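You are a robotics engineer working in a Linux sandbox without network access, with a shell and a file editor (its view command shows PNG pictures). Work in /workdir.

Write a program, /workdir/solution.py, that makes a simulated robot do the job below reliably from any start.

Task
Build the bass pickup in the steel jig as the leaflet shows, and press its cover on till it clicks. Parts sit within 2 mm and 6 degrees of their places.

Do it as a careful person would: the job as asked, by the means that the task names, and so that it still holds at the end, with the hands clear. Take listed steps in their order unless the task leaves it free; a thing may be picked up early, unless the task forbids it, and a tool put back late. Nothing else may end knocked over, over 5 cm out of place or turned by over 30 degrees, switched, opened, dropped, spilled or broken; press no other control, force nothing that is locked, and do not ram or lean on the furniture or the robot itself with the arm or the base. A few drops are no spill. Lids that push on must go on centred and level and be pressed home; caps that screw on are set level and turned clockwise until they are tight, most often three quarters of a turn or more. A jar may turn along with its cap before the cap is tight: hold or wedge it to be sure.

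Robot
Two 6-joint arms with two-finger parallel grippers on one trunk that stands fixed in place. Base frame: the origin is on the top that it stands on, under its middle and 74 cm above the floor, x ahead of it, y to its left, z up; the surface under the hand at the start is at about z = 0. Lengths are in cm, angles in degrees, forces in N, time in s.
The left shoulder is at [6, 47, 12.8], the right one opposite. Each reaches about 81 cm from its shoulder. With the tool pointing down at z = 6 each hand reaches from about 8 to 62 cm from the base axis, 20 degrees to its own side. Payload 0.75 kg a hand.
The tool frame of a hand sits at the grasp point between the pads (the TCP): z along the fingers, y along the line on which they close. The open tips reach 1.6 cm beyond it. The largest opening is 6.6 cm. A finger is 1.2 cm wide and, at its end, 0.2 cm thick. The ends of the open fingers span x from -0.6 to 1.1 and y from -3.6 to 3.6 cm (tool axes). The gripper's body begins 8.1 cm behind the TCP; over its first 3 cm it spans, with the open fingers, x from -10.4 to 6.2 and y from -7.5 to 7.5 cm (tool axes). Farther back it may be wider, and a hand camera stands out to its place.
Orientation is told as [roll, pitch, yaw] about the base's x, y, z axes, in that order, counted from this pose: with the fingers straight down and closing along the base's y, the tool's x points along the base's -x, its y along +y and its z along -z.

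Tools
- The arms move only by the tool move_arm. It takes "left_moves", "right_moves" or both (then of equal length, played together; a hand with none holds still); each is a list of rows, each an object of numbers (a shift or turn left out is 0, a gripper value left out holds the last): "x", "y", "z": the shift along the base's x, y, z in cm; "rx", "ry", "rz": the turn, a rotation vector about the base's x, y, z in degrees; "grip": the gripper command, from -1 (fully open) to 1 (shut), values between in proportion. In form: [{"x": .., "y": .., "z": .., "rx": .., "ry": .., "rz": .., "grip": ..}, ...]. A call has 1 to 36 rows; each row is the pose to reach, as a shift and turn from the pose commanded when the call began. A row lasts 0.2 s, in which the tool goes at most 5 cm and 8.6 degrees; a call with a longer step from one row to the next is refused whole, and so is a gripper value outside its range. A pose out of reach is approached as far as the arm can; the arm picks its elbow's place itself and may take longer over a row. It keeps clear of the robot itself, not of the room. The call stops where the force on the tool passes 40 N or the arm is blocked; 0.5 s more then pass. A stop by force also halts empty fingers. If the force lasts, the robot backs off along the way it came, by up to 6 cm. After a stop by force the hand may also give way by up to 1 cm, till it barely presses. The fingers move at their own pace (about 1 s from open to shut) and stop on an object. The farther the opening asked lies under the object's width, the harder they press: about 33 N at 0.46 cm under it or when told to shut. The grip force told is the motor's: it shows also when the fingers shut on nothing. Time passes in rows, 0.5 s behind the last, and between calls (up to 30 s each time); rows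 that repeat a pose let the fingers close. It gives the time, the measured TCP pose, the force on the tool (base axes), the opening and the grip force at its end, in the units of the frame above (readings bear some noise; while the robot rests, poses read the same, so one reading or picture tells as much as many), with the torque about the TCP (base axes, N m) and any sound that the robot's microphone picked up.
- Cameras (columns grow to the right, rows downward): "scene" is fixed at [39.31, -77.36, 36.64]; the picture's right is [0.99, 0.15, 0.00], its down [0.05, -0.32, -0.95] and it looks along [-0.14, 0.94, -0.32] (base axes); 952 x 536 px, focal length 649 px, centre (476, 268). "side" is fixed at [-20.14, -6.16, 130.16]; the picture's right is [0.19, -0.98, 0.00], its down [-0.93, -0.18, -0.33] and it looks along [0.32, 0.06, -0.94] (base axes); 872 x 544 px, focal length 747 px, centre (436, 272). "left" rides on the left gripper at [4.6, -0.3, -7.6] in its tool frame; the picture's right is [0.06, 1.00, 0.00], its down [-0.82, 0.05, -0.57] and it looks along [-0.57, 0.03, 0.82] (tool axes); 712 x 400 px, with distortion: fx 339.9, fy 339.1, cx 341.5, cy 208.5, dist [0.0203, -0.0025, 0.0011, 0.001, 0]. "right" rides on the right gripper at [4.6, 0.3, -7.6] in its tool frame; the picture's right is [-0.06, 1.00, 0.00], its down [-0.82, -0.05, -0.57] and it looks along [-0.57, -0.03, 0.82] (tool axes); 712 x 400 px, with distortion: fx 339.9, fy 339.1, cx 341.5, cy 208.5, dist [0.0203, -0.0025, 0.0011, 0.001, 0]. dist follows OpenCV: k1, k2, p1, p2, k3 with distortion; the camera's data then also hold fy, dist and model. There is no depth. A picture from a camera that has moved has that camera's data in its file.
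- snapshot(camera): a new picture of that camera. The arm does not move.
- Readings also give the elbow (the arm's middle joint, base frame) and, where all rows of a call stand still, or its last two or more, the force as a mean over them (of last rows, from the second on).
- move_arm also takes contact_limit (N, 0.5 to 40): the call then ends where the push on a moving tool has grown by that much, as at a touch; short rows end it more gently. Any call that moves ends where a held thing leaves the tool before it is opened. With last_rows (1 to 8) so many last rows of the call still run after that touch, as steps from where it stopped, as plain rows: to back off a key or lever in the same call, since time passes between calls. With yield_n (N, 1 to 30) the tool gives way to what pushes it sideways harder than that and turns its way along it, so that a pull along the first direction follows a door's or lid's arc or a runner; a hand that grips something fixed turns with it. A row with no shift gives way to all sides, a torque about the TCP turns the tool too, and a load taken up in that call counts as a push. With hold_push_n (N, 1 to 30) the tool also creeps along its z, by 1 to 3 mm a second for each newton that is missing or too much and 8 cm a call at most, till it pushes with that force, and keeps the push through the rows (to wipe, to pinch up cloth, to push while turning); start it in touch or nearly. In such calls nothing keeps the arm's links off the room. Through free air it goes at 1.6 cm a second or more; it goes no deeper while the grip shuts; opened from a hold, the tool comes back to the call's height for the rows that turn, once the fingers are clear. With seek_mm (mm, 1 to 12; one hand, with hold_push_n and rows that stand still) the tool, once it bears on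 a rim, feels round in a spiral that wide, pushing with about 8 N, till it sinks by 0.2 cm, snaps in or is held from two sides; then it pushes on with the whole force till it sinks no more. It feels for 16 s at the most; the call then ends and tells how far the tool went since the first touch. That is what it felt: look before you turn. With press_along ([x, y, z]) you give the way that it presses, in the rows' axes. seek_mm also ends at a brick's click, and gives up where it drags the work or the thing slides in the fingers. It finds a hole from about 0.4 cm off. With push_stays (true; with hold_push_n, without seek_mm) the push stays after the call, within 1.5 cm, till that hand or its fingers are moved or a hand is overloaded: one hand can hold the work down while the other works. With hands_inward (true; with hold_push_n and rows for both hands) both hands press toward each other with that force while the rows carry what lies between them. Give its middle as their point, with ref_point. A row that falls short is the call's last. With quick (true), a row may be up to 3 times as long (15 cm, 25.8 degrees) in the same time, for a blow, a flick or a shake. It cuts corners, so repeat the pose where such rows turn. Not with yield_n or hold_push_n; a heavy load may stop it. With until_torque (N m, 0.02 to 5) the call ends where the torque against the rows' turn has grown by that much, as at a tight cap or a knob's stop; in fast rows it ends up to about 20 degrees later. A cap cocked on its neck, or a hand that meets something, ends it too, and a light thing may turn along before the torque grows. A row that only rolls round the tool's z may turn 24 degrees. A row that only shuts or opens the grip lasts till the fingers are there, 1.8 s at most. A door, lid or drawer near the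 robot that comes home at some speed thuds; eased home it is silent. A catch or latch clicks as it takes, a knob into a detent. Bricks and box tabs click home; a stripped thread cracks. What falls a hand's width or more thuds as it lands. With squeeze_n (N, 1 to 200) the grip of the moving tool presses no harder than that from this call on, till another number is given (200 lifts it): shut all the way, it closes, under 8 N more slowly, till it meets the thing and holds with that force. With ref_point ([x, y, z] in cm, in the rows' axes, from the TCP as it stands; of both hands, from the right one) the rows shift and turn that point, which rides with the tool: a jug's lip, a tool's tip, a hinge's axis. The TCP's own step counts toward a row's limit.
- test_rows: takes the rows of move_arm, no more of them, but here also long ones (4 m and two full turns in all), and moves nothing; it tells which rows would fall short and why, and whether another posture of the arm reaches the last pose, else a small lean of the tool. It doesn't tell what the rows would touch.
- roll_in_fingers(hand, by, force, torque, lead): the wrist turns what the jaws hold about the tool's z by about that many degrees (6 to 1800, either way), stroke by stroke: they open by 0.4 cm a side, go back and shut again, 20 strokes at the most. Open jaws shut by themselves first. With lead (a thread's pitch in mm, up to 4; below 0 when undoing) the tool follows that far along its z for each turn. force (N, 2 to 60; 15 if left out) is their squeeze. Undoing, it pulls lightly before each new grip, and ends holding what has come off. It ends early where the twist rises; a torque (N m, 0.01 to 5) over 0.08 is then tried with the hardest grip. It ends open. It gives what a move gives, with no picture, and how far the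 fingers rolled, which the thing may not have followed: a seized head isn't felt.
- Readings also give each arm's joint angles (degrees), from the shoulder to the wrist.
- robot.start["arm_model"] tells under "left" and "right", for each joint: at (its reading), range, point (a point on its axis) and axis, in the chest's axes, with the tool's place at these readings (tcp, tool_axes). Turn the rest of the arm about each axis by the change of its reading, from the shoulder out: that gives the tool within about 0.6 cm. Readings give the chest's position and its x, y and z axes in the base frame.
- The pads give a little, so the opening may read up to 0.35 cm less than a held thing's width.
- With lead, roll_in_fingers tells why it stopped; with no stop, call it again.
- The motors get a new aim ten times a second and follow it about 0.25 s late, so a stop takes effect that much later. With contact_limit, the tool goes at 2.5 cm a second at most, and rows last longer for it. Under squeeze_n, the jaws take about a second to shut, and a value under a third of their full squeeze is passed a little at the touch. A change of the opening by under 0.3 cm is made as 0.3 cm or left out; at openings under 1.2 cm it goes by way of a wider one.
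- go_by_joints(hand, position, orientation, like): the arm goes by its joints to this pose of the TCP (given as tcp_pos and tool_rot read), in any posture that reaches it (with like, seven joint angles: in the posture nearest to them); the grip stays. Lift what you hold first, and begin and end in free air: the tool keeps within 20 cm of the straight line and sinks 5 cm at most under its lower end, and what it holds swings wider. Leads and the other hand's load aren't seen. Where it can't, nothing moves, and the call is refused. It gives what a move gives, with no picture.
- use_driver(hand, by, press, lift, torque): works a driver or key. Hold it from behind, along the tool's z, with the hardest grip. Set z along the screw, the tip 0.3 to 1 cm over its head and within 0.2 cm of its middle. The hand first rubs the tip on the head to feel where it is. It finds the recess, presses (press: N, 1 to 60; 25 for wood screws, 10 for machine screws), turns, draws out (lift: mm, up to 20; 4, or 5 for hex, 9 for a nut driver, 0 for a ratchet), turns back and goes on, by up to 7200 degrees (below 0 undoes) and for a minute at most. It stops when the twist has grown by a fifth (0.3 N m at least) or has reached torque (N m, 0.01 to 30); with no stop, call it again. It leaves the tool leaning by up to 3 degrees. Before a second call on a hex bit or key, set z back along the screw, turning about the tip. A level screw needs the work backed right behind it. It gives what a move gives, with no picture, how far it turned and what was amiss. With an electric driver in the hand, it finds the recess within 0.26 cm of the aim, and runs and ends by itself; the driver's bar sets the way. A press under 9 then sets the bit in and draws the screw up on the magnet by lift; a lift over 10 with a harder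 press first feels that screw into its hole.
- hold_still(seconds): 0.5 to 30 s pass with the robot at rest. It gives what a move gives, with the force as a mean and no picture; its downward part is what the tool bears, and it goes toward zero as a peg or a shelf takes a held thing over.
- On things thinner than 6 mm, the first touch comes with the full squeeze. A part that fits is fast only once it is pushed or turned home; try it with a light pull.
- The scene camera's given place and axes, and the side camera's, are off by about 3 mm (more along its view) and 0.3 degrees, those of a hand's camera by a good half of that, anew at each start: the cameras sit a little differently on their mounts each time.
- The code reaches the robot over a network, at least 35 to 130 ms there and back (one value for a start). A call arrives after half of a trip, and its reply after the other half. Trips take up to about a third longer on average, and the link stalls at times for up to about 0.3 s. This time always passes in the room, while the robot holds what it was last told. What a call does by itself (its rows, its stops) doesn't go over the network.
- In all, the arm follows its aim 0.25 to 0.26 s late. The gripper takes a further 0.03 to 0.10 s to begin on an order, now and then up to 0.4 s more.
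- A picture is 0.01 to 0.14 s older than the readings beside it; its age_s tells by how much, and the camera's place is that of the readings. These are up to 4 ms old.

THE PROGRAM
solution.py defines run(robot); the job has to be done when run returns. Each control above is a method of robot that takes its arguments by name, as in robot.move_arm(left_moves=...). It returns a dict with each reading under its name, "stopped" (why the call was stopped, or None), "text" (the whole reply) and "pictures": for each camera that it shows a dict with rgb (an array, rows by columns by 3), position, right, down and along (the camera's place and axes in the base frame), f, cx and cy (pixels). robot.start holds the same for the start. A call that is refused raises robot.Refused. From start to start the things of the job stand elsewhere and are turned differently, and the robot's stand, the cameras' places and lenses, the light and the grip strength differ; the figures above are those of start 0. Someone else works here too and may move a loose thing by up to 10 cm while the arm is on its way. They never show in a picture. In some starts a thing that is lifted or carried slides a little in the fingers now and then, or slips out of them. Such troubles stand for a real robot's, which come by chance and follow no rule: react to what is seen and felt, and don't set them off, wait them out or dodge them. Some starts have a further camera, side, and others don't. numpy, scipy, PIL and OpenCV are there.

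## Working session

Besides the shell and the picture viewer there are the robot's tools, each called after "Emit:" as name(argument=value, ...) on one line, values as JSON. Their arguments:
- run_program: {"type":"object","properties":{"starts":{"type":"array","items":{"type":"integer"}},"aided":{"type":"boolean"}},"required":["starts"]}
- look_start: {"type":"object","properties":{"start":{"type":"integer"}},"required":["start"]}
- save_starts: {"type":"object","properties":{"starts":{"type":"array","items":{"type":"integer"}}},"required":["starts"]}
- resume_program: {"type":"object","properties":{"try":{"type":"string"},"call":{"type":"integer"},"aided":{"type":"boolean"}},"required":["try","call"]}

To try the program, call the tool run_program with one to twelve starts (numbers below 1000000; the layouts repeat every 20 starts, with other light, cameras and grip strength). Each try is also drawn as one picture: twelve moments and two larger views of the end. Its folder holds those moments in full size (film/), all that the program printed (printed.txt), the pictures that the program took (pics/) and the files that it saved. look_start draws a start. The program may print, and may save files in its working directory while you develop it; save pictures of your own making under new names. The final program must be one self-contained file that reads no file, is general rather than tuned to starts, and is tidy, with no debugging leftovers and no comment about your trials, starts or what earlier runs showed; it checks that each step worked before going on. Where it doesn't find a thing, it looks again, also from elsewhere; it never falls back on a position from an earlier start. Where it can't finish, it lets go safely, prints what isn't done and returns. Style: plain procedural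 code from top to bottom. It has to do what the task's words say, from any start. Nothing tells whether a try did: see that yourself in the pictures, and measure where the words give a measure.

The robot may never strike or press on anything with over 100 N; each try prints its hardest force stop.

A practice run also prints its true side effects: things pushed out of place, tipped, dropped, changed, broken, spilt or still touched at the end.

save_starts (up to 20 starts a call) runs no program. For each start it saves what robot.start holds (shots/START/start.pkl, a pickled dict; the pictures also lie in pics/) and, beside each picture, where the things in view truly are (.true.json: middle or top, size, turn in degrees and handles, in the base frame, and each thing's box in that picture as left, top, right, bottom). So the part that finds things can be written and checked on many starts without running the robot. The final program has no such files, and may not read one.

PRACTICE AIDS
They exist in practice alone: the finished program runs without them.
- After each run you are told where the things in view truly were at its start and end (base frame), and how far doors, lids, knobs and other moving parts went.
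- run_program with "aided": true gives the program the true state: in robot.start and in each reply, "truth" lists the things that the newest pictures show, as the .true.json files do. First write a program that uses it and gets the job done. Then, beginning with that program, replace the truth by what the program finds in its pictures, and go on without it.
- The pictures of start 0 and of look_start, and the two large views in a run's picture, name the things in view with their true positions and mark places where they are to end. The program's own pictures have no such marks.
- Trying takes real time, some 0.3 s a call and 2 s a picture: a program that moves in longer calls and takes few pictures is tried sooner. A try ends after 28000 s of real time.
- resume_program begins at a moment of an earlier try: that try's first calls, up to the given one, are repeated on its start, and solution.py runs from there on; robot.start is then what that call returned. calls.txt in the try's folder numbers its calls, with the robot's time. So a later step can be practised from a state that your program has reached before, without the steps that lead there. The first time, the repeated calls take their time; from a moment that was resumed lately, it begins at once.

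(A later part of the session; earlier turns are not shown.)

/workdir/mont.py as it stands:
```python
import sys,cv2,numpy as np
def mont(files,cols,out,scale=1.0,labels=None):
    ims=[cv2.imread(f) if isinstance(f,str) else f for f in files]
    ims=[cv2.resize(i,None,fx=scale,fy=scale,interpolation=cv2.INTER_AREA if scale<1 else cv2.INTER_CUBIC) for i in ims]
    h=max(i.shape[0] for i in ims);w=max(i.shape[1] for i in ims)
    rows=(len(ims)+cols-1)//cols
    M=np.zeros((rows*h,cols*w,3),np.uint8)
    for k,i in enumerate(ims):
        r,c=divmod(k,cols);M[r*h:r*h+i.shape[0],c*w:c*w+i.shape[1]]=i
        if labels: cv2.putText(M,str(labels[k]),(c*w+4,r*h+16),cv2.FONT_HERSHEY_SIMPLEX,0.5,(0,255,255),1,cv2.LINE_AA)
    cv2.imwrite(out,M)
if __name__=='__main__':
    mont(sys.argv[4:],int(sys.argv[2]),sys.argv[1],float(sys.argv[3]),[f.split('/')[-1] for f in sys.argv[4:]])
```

View /workdir/tmp/a.png

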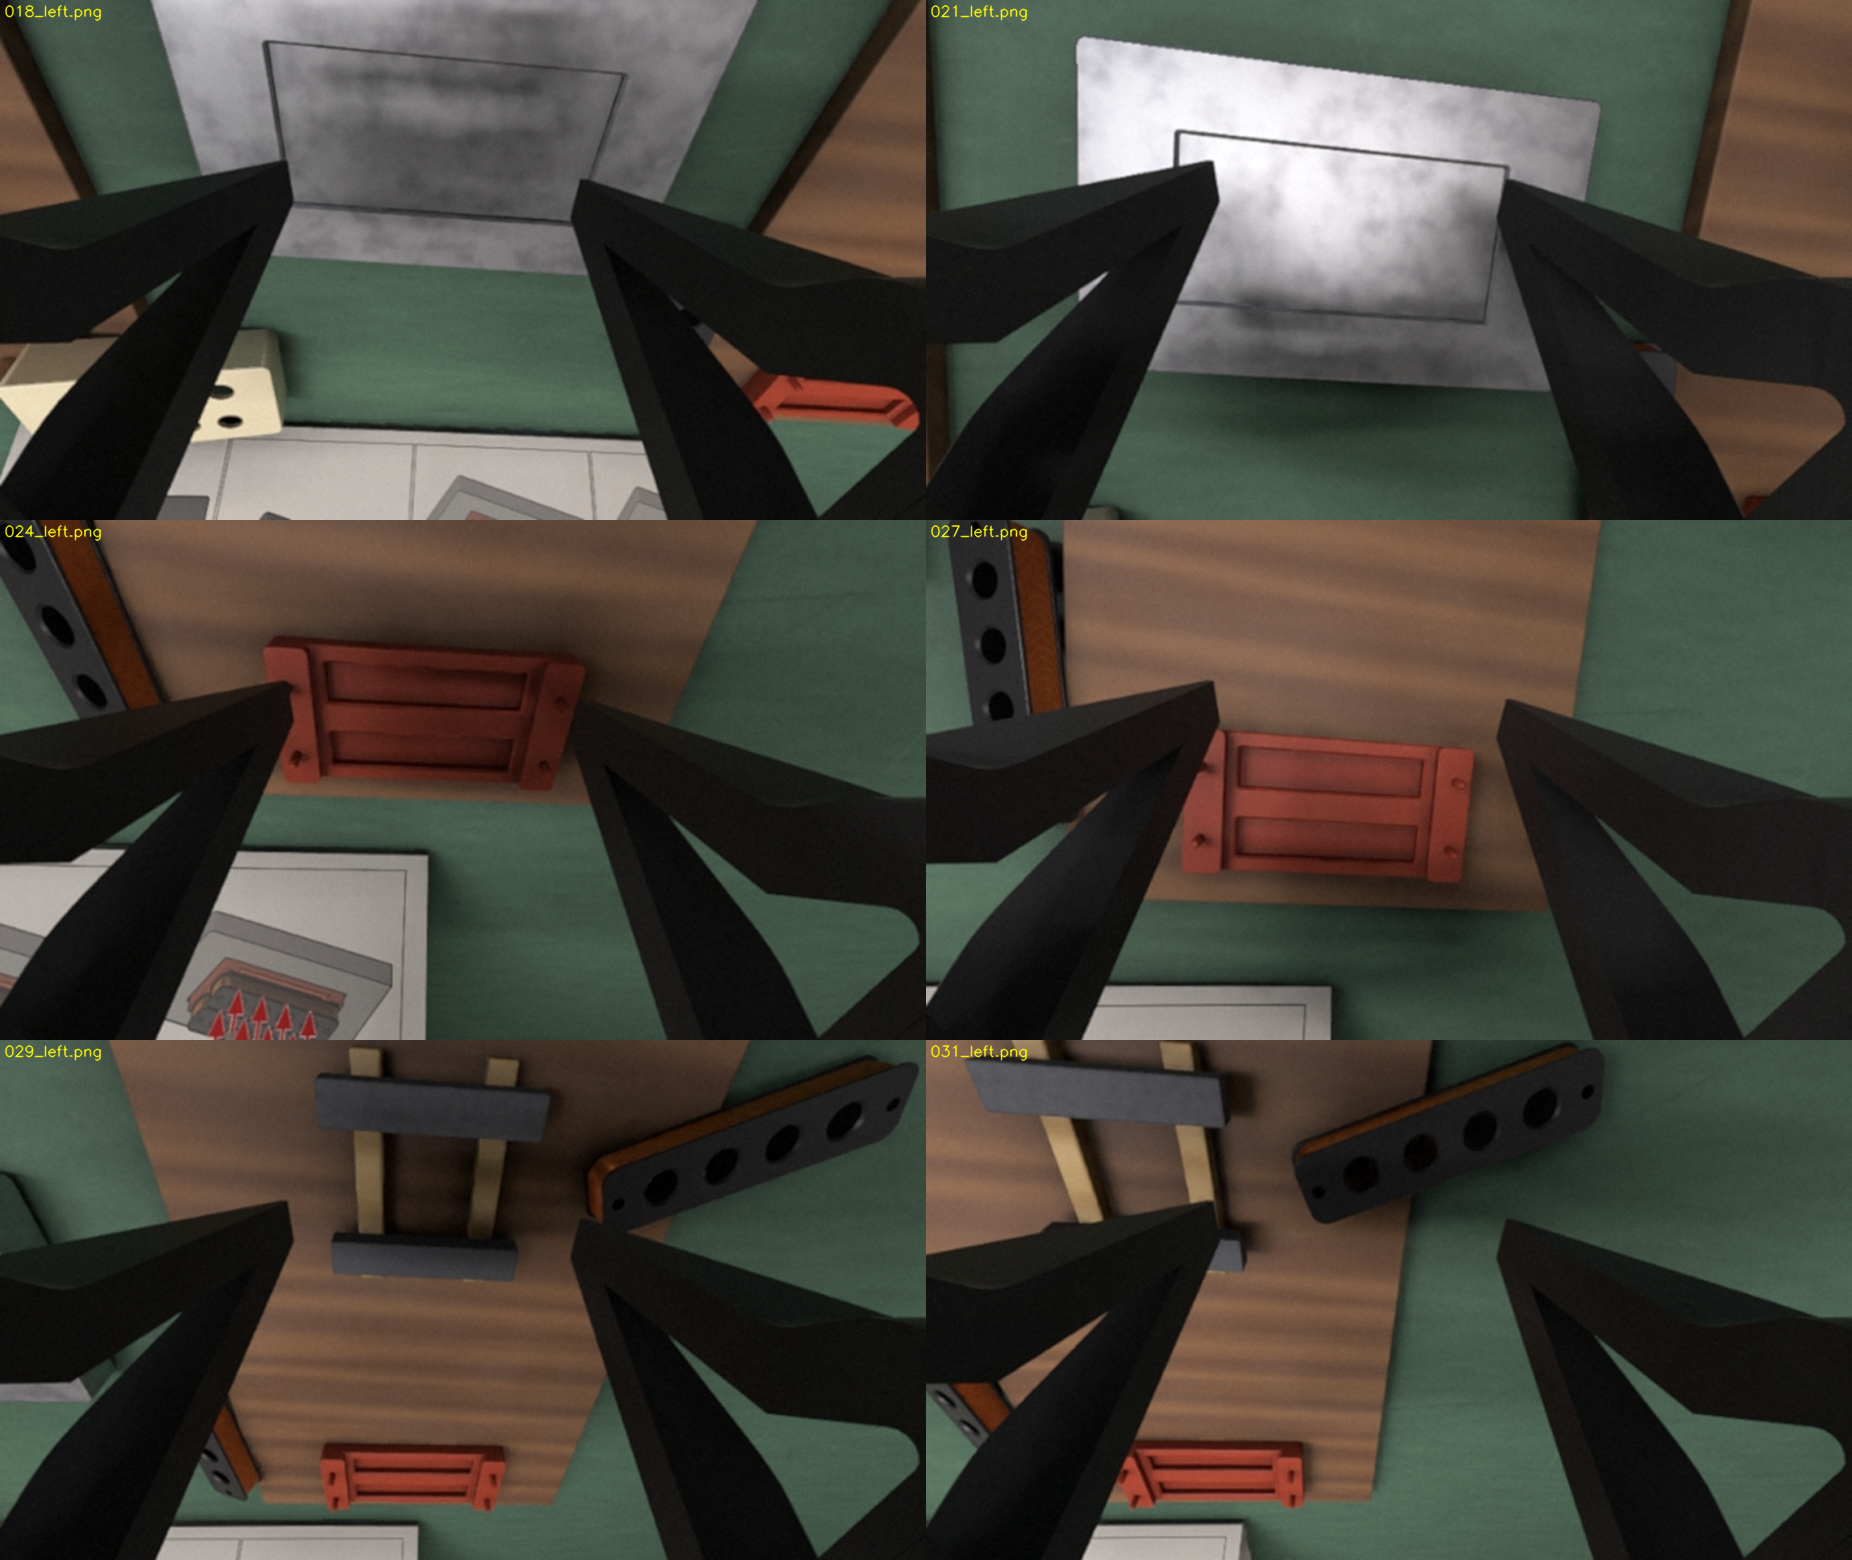

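View /workdir/tmp/b.png

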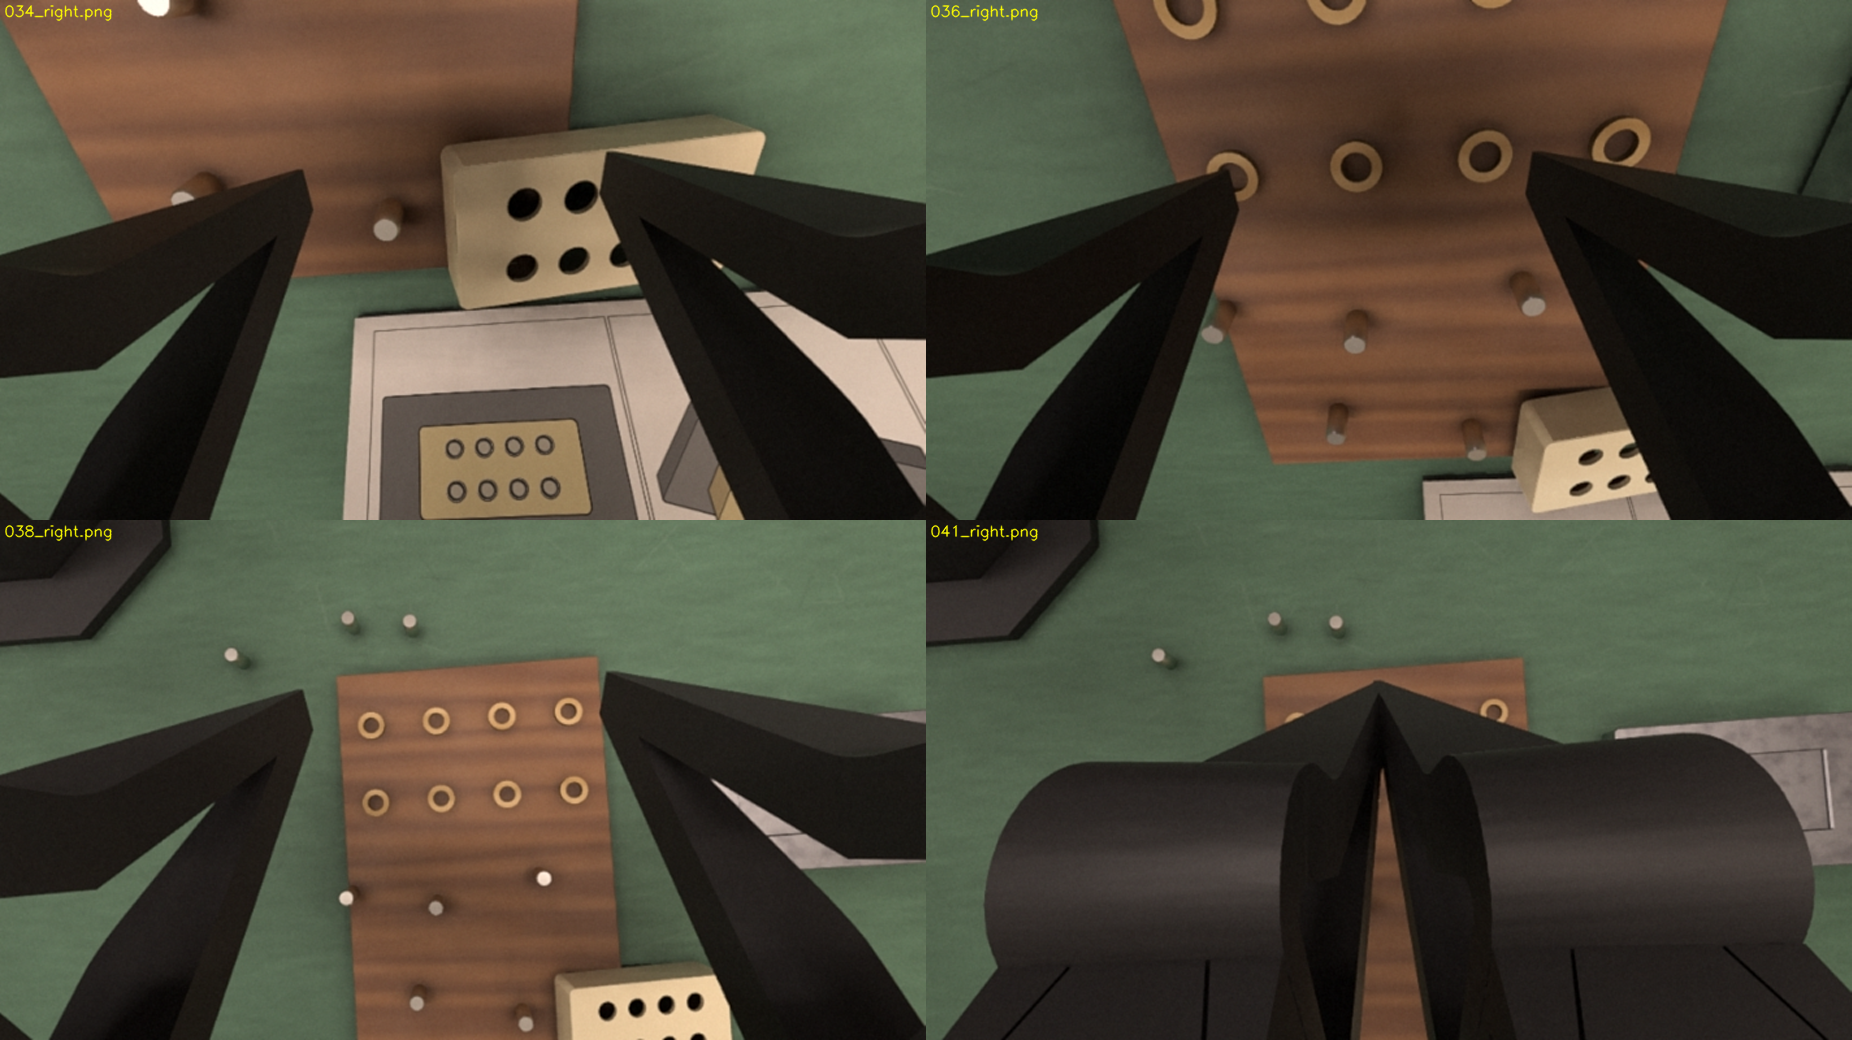

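```bash
cd /workdir; python3 -c "
import pickle
L=pickle.load(open('runs/002_start0/log.pkl','rb'))
r=L[6]
print(r.keys()); print(r['truth']); print({k:v for k,v in r['pictures']['left'].items() if k!='rgb'})
import numpy as np
for s in range(20):
    d=pickle.load(open(f'shots/{s}/start.pkl','rb'))
    P=d['pictures']
    print(s,d['left_tcp_pos'],d['right_tcp_pos'],d['chest position'],d['arm_model']['left']['point'][1],[(c,P[c]['rgb'].shape[:2],P[c]['f'],P[c].get('dist')) for c in ('left','right')], P['scene']['position'],P['scene']['f'],P['side']['position'],P['side']['f'])
"
```

```text
dict_keys(['stopped', 'text', 'taken', 'truth', 'pictures'])
[{'name': 'base plate', 'centre': [40.8, 23.5, 1.8], 'size': [9.2, 4.6, 1.8], 'yaw': -90.0, 'tilt': 0, 'foot_top_z': [0.9, 2.7]}, {'name': 'ferrite bar', 'centre': [22.2, 23.5, 2.0], 'size': [6.0, 1.2, 0.8], 'yaw': -90.0, 'tilt': 0, 'foot_top_z': [1.6, 2.4]}, {'name': 'wound coil', 'centre': [37.5, 13.8, 1.2], 'size': [9.0, 2.2, 1.3], 'yaw': 6.0, 'tilt': 21, 'foot_top_z': [0.0, 2.3]}, {'name': 'ferrite bar', 'centre': [26.8, 23.5, 2.0], 'size': [6.0, 1.2, 0.8], 'yaw': -90.0, 'tilt': 0, 'foot_top_z': [1.6, 2.4]}, {'name': 'wound coil', 'centre': [22.9, 32.6, 1.5], 'size': [9.0, 2.2, 1.3], 'yaw': -70.0, 'tilt': 10, 'foot_top_z': [0.0, 2.9]}, {'name': 'pole piece', 'centre': [40.9, -21.9, 1.8], 'size': [0.9, 0.9, 1.8], 'yaw': 163.0, 'tilt': 0, 'foot_top_z': [0.9, 2.7]}, {'name': 'pole piece', 'centre': [17.4, -20.8, 0.9], 'size': [0.9, 0.9, 1.8], 'yaw': 127.0, 'tilt': 0, 'foot_top_z': [0.0, 1.8]}, {'name': 'pole piece', 'centre': [16.8, -24.7, 0.9], 'size': [0.9, 0.9, 1.8], 'yaw': 5.0, 'tilt': 0, 'foot_top_z': [0.0, 1.8]}, {'name': 'pole piece', 'centre': [18.6, -32.4, 0.9], 'size': [0.9, 0.9, 1.8], 'yaw': 89.0, 'tilt': 0, 'foot_top_z':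 [0.0, 1.8]}, {'name': 'pole piece', 'centre': [42.5, -15.5, 1.8], 'size': [0.9, 0.9, 1.8], 'yaw': -98.0, 'tilt': 0, 'foot_top_z': [0.9, 2.7]}, {'name': 'pole piece', 'centre': [35.4, -20.3, 1.8], 'size': [0.9, 0.9, 1.8], 'yaw': 56.0, 'tilt': 0, 'foot_top_z': [0.9, 2.7]}, {'name': 'pole piece', 'centre': [34.4, -25.7, 1.8], 'size': [0.9, 0.9, 1.8], 'yaw': -50.0, 'tilt': 0, 'foot_top_z': [0.9, 2.7]}, {'name': 'pole piece', 'centre': [34.0, -13.7, 1.8], 'size': [0.9, 0.9, 1.8], 'yaw': -93.0, 'tilt': 0, 'foot_top_z': [0.9, 2.7]}, {'name': 'pickup cover', 'centre': [42.7, -8.5, 2.0], 'size': [9.7, 5.1, 2.3], 'yaw': -91.0, 'tilt': 10, 'foot_top_z': [0.0, 4.0]}, {'name': 'steel pickup jig', 'centre': [30.0, 3.0, 1.0], 'size': [14.4, 9.0, 2.0], 'yaw': -90.0, 'tilt': 0, 'foot_top_z': [0.0, 2.0]}, {'name': 'pole board', 'centre': [32.8, -17.5, 0.7], 'size': [17.0, 25.0, 1.3], 'yaw': -90.0, 'tilt': 0, 'foot_top_z': [0.0, 1.3]}]
{'position': array([23.48,  2.59, 18.31]), 'right': array([-0.0624,  0.9977,  0.0244]), 'down': array([0.8189, 0.0372, 0.5727]), 'along': array([ 0.5705,  0.0557, -0.8194]), 'f': 339.9, 'cx': 341.5, 'cy': 208.5, 'fy': 339.1, 'dist': array([ 0.0203, -0.0025,  0.0011,  0.001 ,  0.    ]), 'model': 'radial', 'age_s': 0.023}
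0 [33.62, 11.09, 21.64] [37.83, -17.82, 21.71] [-0.0, -0.0, 12.81] [6.0, 47.0, 0.0] [('left', (400, 712), 339.9, array([ 0.0203, -0.0025,  0.0011,  0.001 ,  0.    ])), ('right', (400, 712), 339.9, array([ 0.0203, -0.0025,  0.0011,  0.001 ,  0.    ]))] [ 39.31 -77.36  36.64] 649.3 [-20.14  -6.16 130.16] 747.3
1 [36.6, 20.31, 21.75] [28.41, -5.75, 26.45] [0.01, -0.03, 12.8] [6.0, 47.0, 0.0] [('left', (400, 712), 339.9, array([ 0.0203, -0.0025,  0.0011,  0.001 ,  0.    ])), ('right', (400, 712), 339.9, array([ 0.0203, -0.0025,  0.0011,  0.001 ,  0.    ]))] [-23.89 -59.67  66.03] 706.5 [ -8.58  21.18 105.22] 735.9
2 [34.8, 6.67, 21.53] [36.34, -20.76, 21.75] [0.01, -0.01, 12.8] [6.0, 47.0, 0.0] [('left', (400, 712), 339.9, array([ 0.0203, -0.0025,  0.0011,  0.001 ,  0.    ])), ('right', (400, 712), 339.9, array([ 0.0203, -0.0025,  0.0011,  0.001 ,  0.    ]))] [ 42.68 -82.66  36.44] 736.3 [-22.14 -15.38 133.72] 747.3
3 [34.06, 9.84, 24.71] [36.68, -20.17, 21.67] [0.0, -0.0, 12.82] [6.0, 47.0, 0.0] [('left', (400, 712), 339.9, array([ 0.0203, -0.0025,  0.0011,  0.001 ,  0.    ])), ('right', (400, 712), 339.9, array([ 0.0203, -0.0025,  0.0011,  0.001 ,  0.    ]))] [ 32.48 -79.38  48.93] 736.3 [-33.32 -72.48  48.93] 734.1
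4 [32.37, 14.52, 21.7] [36.66, -20.09, 21.74] [0.0, 0.01, 12.79] [6.0, 47.0, 0.0] [('left', (400, 712), 339.9, array([ 0.0203, -0.0025,  0.0011,  0.001 ,  0.    ])), ('right', (400, 712), 339.9, array([ 0.0203, -0.0025,  0.0011,  0.001 ,  0.    ]))] [-29.35 -69.57  43.94] 716.7 [ 33.28 -76.46  43.94] 742.6
5 [34.65, 7.36, 21.59] [30.32, -18.37, 25.2] [0.01, 0.01, 12.79] [6.0, 47.0, 0.0] [('left', (400, 712), 339.9, array([ 0.0203, -0.0025,  0.0011,  0.001 ,  0.    ])), ('right', (400, 712), 339.9, array([ 0.0203, -0.0025,  0.0011,  0.001 ,  0.    ]))] [ 41.28 -74.49  59.4 ] 640.8 [-30.9   56.61  40.68] 747.3
6 [29.01, 0.09, 21.51] [30.49, -33.89, 26.17] [0.0, -0.01, 12.8] [6.0, 47.0, 0.0] [('left', (400, 712), 339.9, array([ 0.0203, -0.0025,  0.0011,  0.001 ,  0.    ])), ('right', (400, 712), 339.9, array([ 0.0203, -0.0025,  0.0011,  0.001 ,  0.    ]))] [-28.41 -63.6   68.6 ] 670.5 [-38.33  52.97  68.6 ] 727.1
7 [32.34, 14.48, 21.64] [27.16, -10.19, 26.99] [-0.0, -0.02, 12.82] [6.0, 47.0, 0.0] [('left', (400, 712), 339.9, array([ 0.0203, -0.0025,  0.0011,  0.001 ,  0.    ])), ('right', (400, 712), 339.9, array([ 0.0203, -0.0025,  0.0011,  0.001 ,  0.    ]))] [-32.07 -41.59  60.38] 727.5 [-28.68  61.92  60.38] 747.3
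8 [38.39, 24.89, 21.76] [34.2, -9.17, 21.54] [0.02, -0.01, 12.79] [6.0, 47.0, 0.0] [('left', (400, 712), 339.9, array([ 0.0203, -0.0025,  0.0011,  0.001 ,  0.    ])), ('right', (400, 712), 339.9, array([ 0.0203, -0.0025,  0.0011,  0.001 ,  0.    ]))] [-27.97 -59.79  37.24] 736.3 [ 33.64 -76.37  30.13] 745.0
9 [34.43, 8.36, 21.48] [34.79, -23.24, 21.71] [-0.01, -0.0, 12.79] [6.0, 47.0, 0.0] [('left', (400, 712), 339.9, array([ 0.0203, -0.0025,  0.0011,  0.001 ,  0.    ])), ('right', (400, 712), 339.9, array([ 0.0203, -0.0025,  0.0011,  0.001 ,  0.    ]))] [ 31.75 -78.73  51.72] 736.3 [-8.79  5.54 99.1 ] 680.6
10 [33.23, 12.43, 26.61] [33.62, -11.17, 21.6] [-0.0, 0.0, 12.79] [6.0, 47.0, 0.0] [('left', (400, 712), 339.9, array([ 0.0203, -0.0025,  0.0011,  0.001 ,  0.    ])), ('right', (400, 712), 339.9, array([ 0.0203, -0.0025,  0.0011,  0.001 ,  0.    ]))] [ 44.88 -48.57  85.25] 637.2 [-36.83 -53.06  46.97] 747.3
11 [32.79, 13.46, 25.49] [27.29, -9.84, 26.69] [0.0, -0.01, 12.79] [6.0, 47.0, 0.0] [('left', (400, 712), 339.9, array([ 0.0203, -0.0025,  0.0011,  0.001 ,  0.    ])), ('right', (400, 712), 339.9, array([ 0.0203, -0.0025,  0.0011,  0.001 ,  0.    ]))] [ 42.6  -66.13  58.83] 623.5 [-25.73 -64.14  36.62] 747.3
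12 [31.06, 17.15, 28.14] [35.09, -4.91, 21.5] [0.01, -0.0, 12.81] [6.0, 47.0, 0.0] [('left', (400, 712), 339.9, array([ 0.0203, -0.0025,  0.0011,  0.001 ,  0.    ])), ('right', (400, 712), 339.9, array([ 0.0203, -0.0025,  0.0011,  0.001 ,  0.    ]))] [-30.24 -63.82  46.9 ] 736.3 [ -9.     6.68 101.18] 747.3
13 [32.46, 26.49, 28.84] [28.7, -3.97, 21.58] [-0.01, -0.01, 12.79] [6.0, 47.0, 0.0] [('left', (400, 712), 339.9, array([ 0.0203, -0.0025,  0.0011,  0.001 ,  0.    ])), ('right', (400, 712), 339.9, array([ 0.0203, -0.0025,  0.0011,  0.001 ,  0.    ]))] [-41.43 -62.76  43.91] 736.3 [-40.15 -55.06 114.03] 747.3
14 [36.09, 32.76, 28.51] [28.98, -0.33, 21.45] [0.0, 0.01, 12.79] [6.0, 47.0, 0.0] [('left', (400, 712), 339.9, array([ 0.0203, -0.0025,  0.0011,  0.001 ,  0.    ])), ('right', (400, 712), 339.9, array([ 0.0203, -0.0025,  0.0011,  0.001 ,  0.    ]))] [-24.12 -44.06  65.94] 703.2 [-42.09 -68.18 143.03] 747.3
15 [36.15, 21.11, 21.7] [33.23, -12.27, 23.65] [0.0, 0.01, 12.8] [6.0, 47.0, 0.0] [('left', (400, 712), 339.9, array([ 0.0203, -0.0025,  0.0011,  0.001 ,  0.    ])), ('right', (400, 712), 339.9, array([ 0.0203, -0.0025,  0.0011,  0.001 ,  0.    ]))] [-20.18 -47.38  75.28] 645.8 [ -3.37   4.25 102.01] 681.3
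16 [28.55, 5.25, 27.17] [33.59, -25.01, 24.37] [-0.02, 0.02, 12.82] [6.0, 47.0, 0.0] [('left', (400, 712), 339.9, array([ 0.0203, -0.0025,  0.0011,  0.001 ,  0.    ])), ('right', (400, 712), 339.9, array([ 0.0203, -0.0025,  0.0011,  0.001 ,  0.    ]))] [ -8.45  -4.95 103.59] 725.0 [-41.34 -68.46  37.48] 747.3
17 [32.72, 13.6, 21.66] [32.55, -13.98, 21.62] [0.01, -0.0, 12.8] [6.0, 47.0, 0.0] [('left', (400, 712), 339.9, array([ 0.0203, -0.0025,  0.0011,  0.001 ,  0.    ])), ('right', (400, 712), 339.9, array([ 0.0203, -0.0025,  0.0011,  0.001 ,  0.    ]))] [-37.51 -60.28  60.83] 675.9 [ 32.12 -82.66  38.53] 747.3
18 [34.76, 6.93, 24.08] [32.92, -25.78, 25.57] [-0.01, -0.0, 12.79] [6.0, 47.0, 0.0] [('left', (400, 712), 339.9, array([ 0.0203, -0.0025,  0.0011,  0.001 ,  0.    ])), ('right', (400, 712), 339.9, array([ 0.0203, -0.0025,  0.0011,  0.001 ,  0.    ]))] [ 26.77 -84.9   41.26] 717.1 [-17.76  38.14  79.76] 719.7
19 [32.08, 15.16, 28.68] [37.66, -18.17, 21.74] [0.02, -0.0, 12.8] [6.0, 47.0, 0.0] [('left', (400, 712), 339.9, array([ 0.0203, -0.0025,  0.0011,  0.001 ,  0.    ])), ('right', (400, 712), 339.9, array([ 0.0203, -0.0025,  0.0011,  0.001 ,  0.    ]))] [-34.23 -70.46  48.27] 736.3 [ 30.79 -80.7   41.49] 747.3
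```

Emit:
look_start(start=19)

```text
time: 0.0
left_tcp_pos: [32.08, 15.16, 28.68]
left_tool_rot: [0.5, 0.4, 0.0]
left_force: [-0.5, -0.2, -0.5]
left_ft_torque: [-0.02, -0.03, 0.04]
left_gripper_width: 6.6
left_grip_force: 0.0
left_joint angles: [50.7, 12.8, 0.0, 61.9, 0.0, 106.0, 50.6]
left_elbow: [13.9, 37.39, 40.69]
right_tcp_pos: [37.66, -18.17, 21.74]
right_tool_rot: [-0.4, 0.5, 0.1]
right_force: [0.0, 0.8, -0.1]
right_ft_torque: [0.04, 0.01, 0.03]
right_gripper_width: 6.6
right_grip_force: 0.0
right_joint angles: [42.3, 14.1, 0.0, 73.5, 0.1, 93.0, 42.2]
right_elbow: [15.7, -38.19, 40.51]
chest position: [0.02, -0.0, 12.8]
chest axes: [[1.0, 0.0, 0.0], [0.0, 1.0, 0.0], [0.0, 0.0, 1.0]]
pictures: runs/003_start19/pics/000_scene.png, runs/003_start19/pics/000_right.png, runs/003_start19/pics/000_left.png, runs/003_start19/pics/000_side.png
```

```bash
cd /workdir; python3 mont.py tmp/a.png 2 1 runs/003_start19/pics/000_{scene,side}.png; python3 mont.py tmp/b.png 4 0.5 shots/{2,4,5,7,8,9,10,12,13,14,15,16,17,18}/pics/000_scene.png
```

```text
(no output)
```

View /workdir/tmp/a.png

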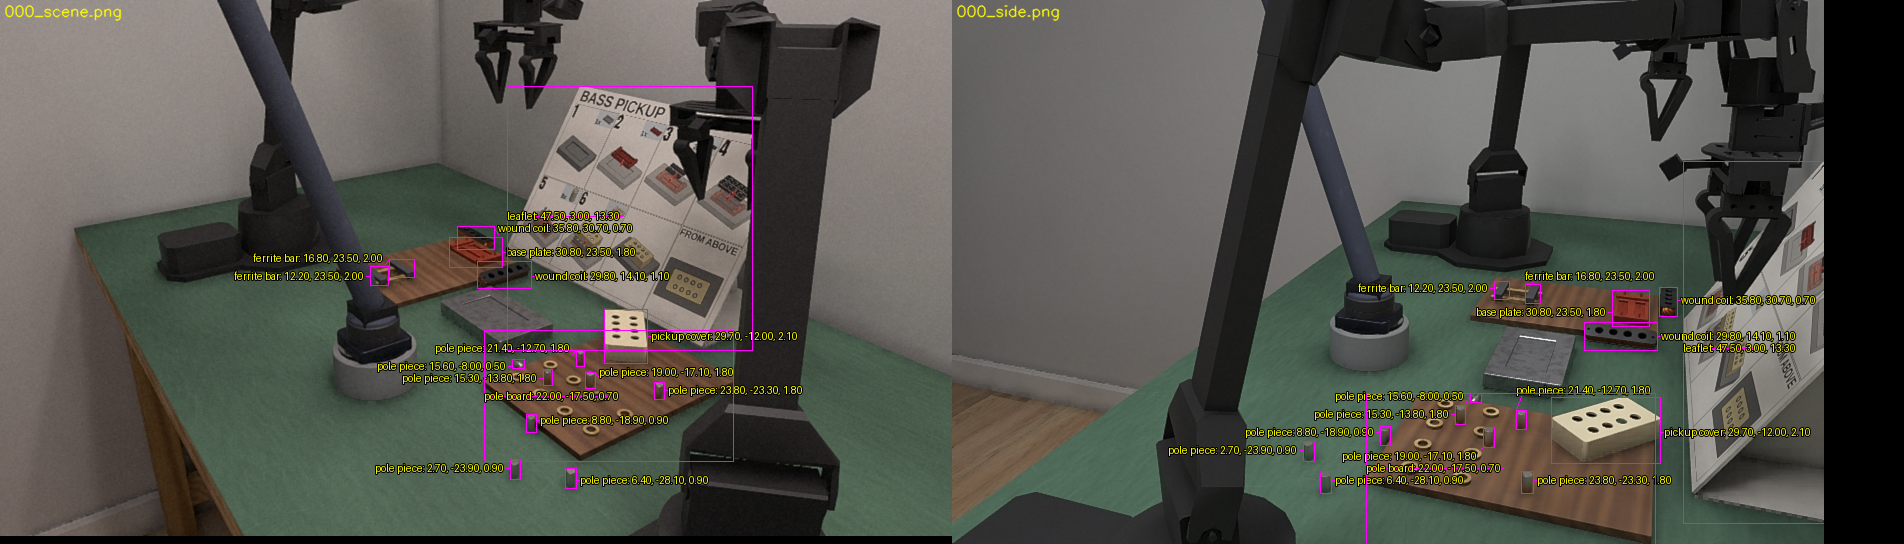

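View /workdir/tmp/b.png

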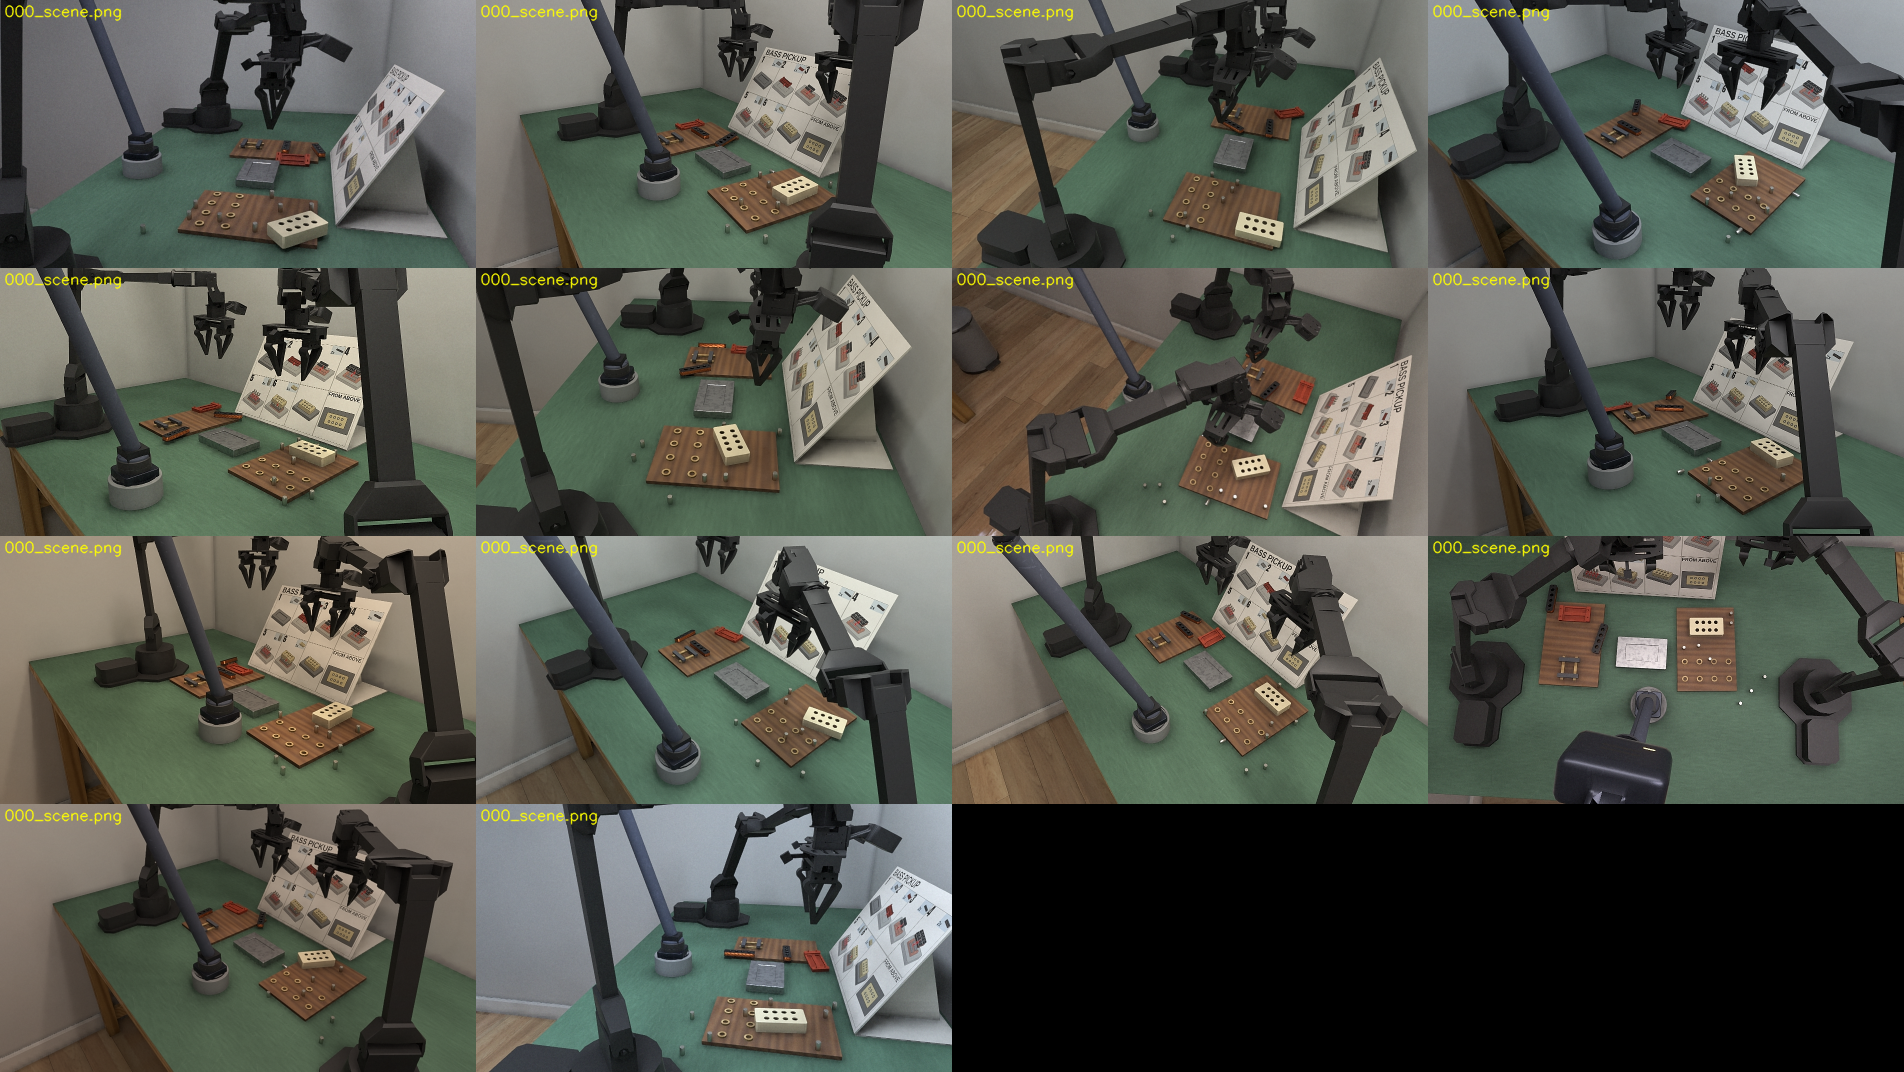

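```bash
cd /workdir; cat > solution.py <<'EOF'
import numpy as np, pickle, time, os
from scipy.spatial.transform import Rotation as Rot
R0=np.diag([-1.,1,-1])
def toolR(rpy): return Rot.from_euler('xyz',rpy,degrees=True).as_matrix()@R0
def run(robot):
    s=robot.start
    print(os.getcwd(), os.path.exists('/workdir/mont.py'))
    cmd={h:[np.array(s[h+'_tcp_pos'],float),toolR(s[h+'_tool_rot'])] for h in ('left','right')}
    log=[]
    def go(h,p,rpy,grip=None,hold=0,tag=''):
        p=np.array(p,float);R=toolR(rpy)
        d=p-cmd[h][0];rv=Rot.from_matrix(R@cmd[h][1].T).as_rotvec(degrees=True)
        n=int(max(1,np.ceil(np.linalg.norm(d)/3),np.ceil(np.linalg.norm(rv)/8)))
        rows=[]
        for i in list(range(1,n+1))+[n]*hold:
            f=i/n
            r=dict(zip(('x','y','z','rx','ry','rz'),map(float,list(d*f)+list(rv*f))))
            if grip is not None:r['grip']=grip
            rows.append(r)
        t=time.time()
        r=robot.move_arm(**{h+'_moves':rows})
        cmd[h]=[p,R]
        log.append((tag,h,p,R,r))
        print(tag,h,p.round(2),rpy,'->',r[h+'_tcp_pos'],r[h+'_tool_rot'],r[h+'_force'],r[h+'_joint angles'],r['stopped'],round(time.time()-t,2))
        return r
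    def still(h,sec):
        t=time.time()
        r=robot.hold_still(seconds=sec)
        log.append(('still',h,cmd[h][0],cmd[h][1],r))
        print('still',sec,'->',r[h+'_tcp_pos'],r[h+'_tool_rot'],r[h+'_force'],r[h+'_joint angles'],r['stopped'],round(time.time()-t,2))
    go('right',[30,-25,20],[0,0,0])
    P=np.array([30,3,10.])
    go('left',P,[0,0,0])
    for k in (0.5,0.5,1,2,4): still('left',k)
    for ax in (2,0,1):
        for sg,n in ((1,12),(-1,24),(1,12)):
            for i in range(n):
                P[ax]+=0.2*sg
                go('left',P.copy(),[0,0,0],tag='ax%d'%ax)
        still('left',2)
    rp=np.zeros(3)
    for ax in (2,0,1):
        for sg,n in ((1,4),(-1,8),(1,4)):
            for i in range(n):
                rp[ax]+=0.5*sg
                go('left',P.copy(),rp.copy(),tag='rot%d'%ax)
    pickle.dump((s['arm_model'],log),open('log.pkl','wb'))
EOF
```

```text
(no output)
```

Emit:
run_program(starts=[0])

```text
start 0: the program ran to its end; ended at 188 s after 202 calls; force stops 0; side effects: none; picture: runs/004_start0/film.png
truly, at the start (base frame, cm): base plate middle [40.8, 23.5, 1.8], turned -90.0 degrees; ferrite bar middle [22.2, 23.5, 2.0], turned -90.0 degrees; wound coil middle [37.5, 13.8, 1.2], turned 6.0 degrees; ferrite bar middle [26.8, 23.5, 2.0], turned -90.0 degrees; wound coil middle [22.9, 32.6, 1.5], turned -70.0 degrees; pole piece middle [40.9, -21.9, 1.8], turned 163.0 degrees; pole piece middle [17.4, -20.8, 0.9], turned 127.0 degrees; pole piece middle [16.8, -24.7, 0.9], turned 5.0 degrees; pole piece middle [18.6, -32.4, 0.9], turned 89.0 degrees; pole piece middle [42.5, -15.5, 1.8], turned -98.0 degrees; pole piece middle [35.4, -20.3, 1.8], turned 56.0 degrees; pole piece middle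 [34.4, -25.7, 1.8], turned -50.0 degrees; pole piece middle [34.0, -13.7, 1.8], turned -93.0 degrees; pickup cover middle [42.7, -8.5, 2.0], turned -91.0 degrees; pole board middle [32.8, -17.5, 0.7], turned -90.0 degrees; steel pickup jig middle [30.0, 3.0, 1.0], turned -90.0 degrees
truly, at the end (base frame, cm): base plate middle [40.8, 23.5, 1.8], turned -90.0 degrees; ferrite bar middle [22.2, 23.5, 2.0], turned -90.0 degrees; wound coil middle [37.5, 13.8, 1.2], turned 6.0 degrees; ferrite bar middle [26.8, 23.5, 2.0], turned -90.0 degrees; wound coil middle [22.9, 32.6, 1.5], turned -70.0 degrees; pole piece middle [40.9, -21.9, 1.8], turned 163.0 degrees; pole piece middle [17.4, -20.8, 0.9], turned 127.0 degrees; pole piece middle [16.8, -24.7, 0.9], turned 5.0 degrees; pole piece middle [18.6, -32.4, 0.9], turned 89.0 degrees; pole piece middle [42.5, -15.5, 1.8], turned -98.0 degrees; pole piece middle [35.4, -20.3, 1.8], turned 56.0 degrees; pole piece middle [34.4, -25.7, 1.8], turned -50.0 degrees; pole piece middle [34.0, -13.7, 1.8], turned -93.0 degrees; pickup cover middle [42.7, -8.5, 2.0], turned -91.0 degrees; steel pickup jig middle [30.0, 3.0, 1.0], turned -90.0 degrees; pole board middle [32.8, -17.5, 0.7], turned -90.0 degrees
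61.3] None 0.54
rot0 left [30.  3. 10.] [0. 0. 0.] -> [29.81, 3.42, 9.08] [0.5, 0.4, 0.2] [-2.3, 5.1, -4.0] [61.3, 31.1, 0.0, 71.2, 0.1, 78.4, 61.4] None 0.54
rot1 left [30.  3. 10.] [0.  0.5 0. ] -> [29.8, 3.39, 9.46] [0.7, 0.5, 0.2] [-5.6, 9.3, -3.8] [61.3, 31.1, 0.0, 70.4, 0.1, 79.3, 61.4] None 0.45
rot1 left [30.  3. 10.] [0. 1. 0.] -> [29.73, 3.29, 9.78] [0.5, 0.8, 0.2] [-7.7, 11.5, -3.2] [61.3, 31.1, 0.0, 69.9, 0.5, 79.9, 61.4] None 0.45
rot1 left [30.  3. 10.] [0.  1.5 0. ] -> [29.74, 3.32, 9.83] [0.4, 1.2, 0.2] [-7.0, 11.3, -3.8] [61.1, 31.1, 0.0, 69.8, 0.9, 80.1, 61.1] None 0.42
rot1 left [30.  3. 10.] [0. 2. 0.] -> [29.78, 3.33, 9.83] [0.2, 1.6, 0.3] [-6.5, 9.4, -3.3] [60.9, 31.1, 0.0, 69.7, 1.4, 80.2, 60.9] None 0.75
rot1 left [30.  3. 10.] [0.  1.5 0. ] -> [29.79, 3.31, 9.85] [0.2, 1.6, 0.3] [-5.8, 9.6, -2.1] [60.9, 31.1, 0.0, 69.7, 1.4, 80.2, 60.9] None 0.41
rot1 left [30.  3. 10.] [0. 1. 0.] -> [29.87, 3.29, 9.85] [0.1, 1.3, 0.2] [0.7, -0.3, 0.4] [60.9, 31.1, 0.0, 69.7, 1.1, 80.0, 60.9] None 0.4
rot1 left [30.  3. 10.] [0.  0.5 0. ] -> [29.98, 3.17, 9.84] [0.0, 0.4, 0.3] [5.0, -8.0, 2.1] [61.1, 31.1, 0.0, 69.7, 0.4, 79.5, 61.3] None 0.4
rot1 left [30.  3. 10.] [0. 0. 0.] -> [29.98, 3.17, 9.82] [0.0, 0.4, 0.3] [4.5, -8.0, 2.4] [61.2, 31.1, 0.0, 69.7, 0.4, 79.5, 61.3] None 0.38
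rot1 left [30.  3. 10.] [ 0.  -0.5  0. ] -> [29.97, 3.24, 9.42] [0.4, -0.3, 0.0] [3.9, -5.6, -0.1] [61.4, 31.1, 0.0, 70.5, -0.4, 78.6, 61.5] None 0.51
rot1 left [30.  3. 10.] [ 0. -1.  0.] -> [29.95, 3.23, 9.42] [0.5, -0.5, 0.1] [3.1, -4.9, 0.1] [61.6, 31.1, 0.0, 70.6, -0.7, 78.6, 61.8] None 0.51
rot1 left [30.  3. 10.] [ 0.  -1.5  0. ] -> [29.92, 3.22, 9.15] [0.6, -1.1, 0.1] [8.6, -13.4, 1.7] [61.8, 31.1, 0.0, 71.1, -1.2, 77.8, 62.1] None 0.36
rot1 left [30.  3. 10.] [ 0. -2.  0.] -> [30.01, 3.22, 9.08] [0.7, -1.7, 0.1] [7.3, -14.0, 0.5] [62.0, 31.0, 0.0, 71.3, -1.8, 77.6, 62.4] None 0.48
rot1 left [30.  3. 10.] [ 0.  -1.5  0. ] -> [29.97, 3.21, 9.08] [0.7, -1.6, 0.1] [4.5, -7.3, -0.4] [62.0, 31.0, 0.0, 71.3, -1.7, 77.6, 62.4] None 0.64
rot1 left [30.  3. 10.] [ 0. -1.  0.] -> [29.72, 3.35, 9.2] [1.1, -0.9, 0.0] [-4.4, 7.6, -4.7] [62.0, 31.0, 0.0, 71.1, -1.3, 78.5, 62.3] None 0.6
rot1 left [30.  3. 10.] [ 0.  -0.5  0. ] -> [29.72, 3.29, 9.39] [0.8, -0.4, 0.0] [-4.9, 8.1, -4.2] [61.8, 31.0, 0.0, 70.8, -0.7, 78.8, 61.9] None 0.66
rot1 left [30.  3. 10.] [0. 0. 0.] -> [29.71, 3.27, 9.41] [0.5, 0.1, 0.0] [-2.2, 2.8, -2.9] [61.6, 31.0, 0.0, 70.7, -0.1, 78.9, 61.5] None 0.38
```

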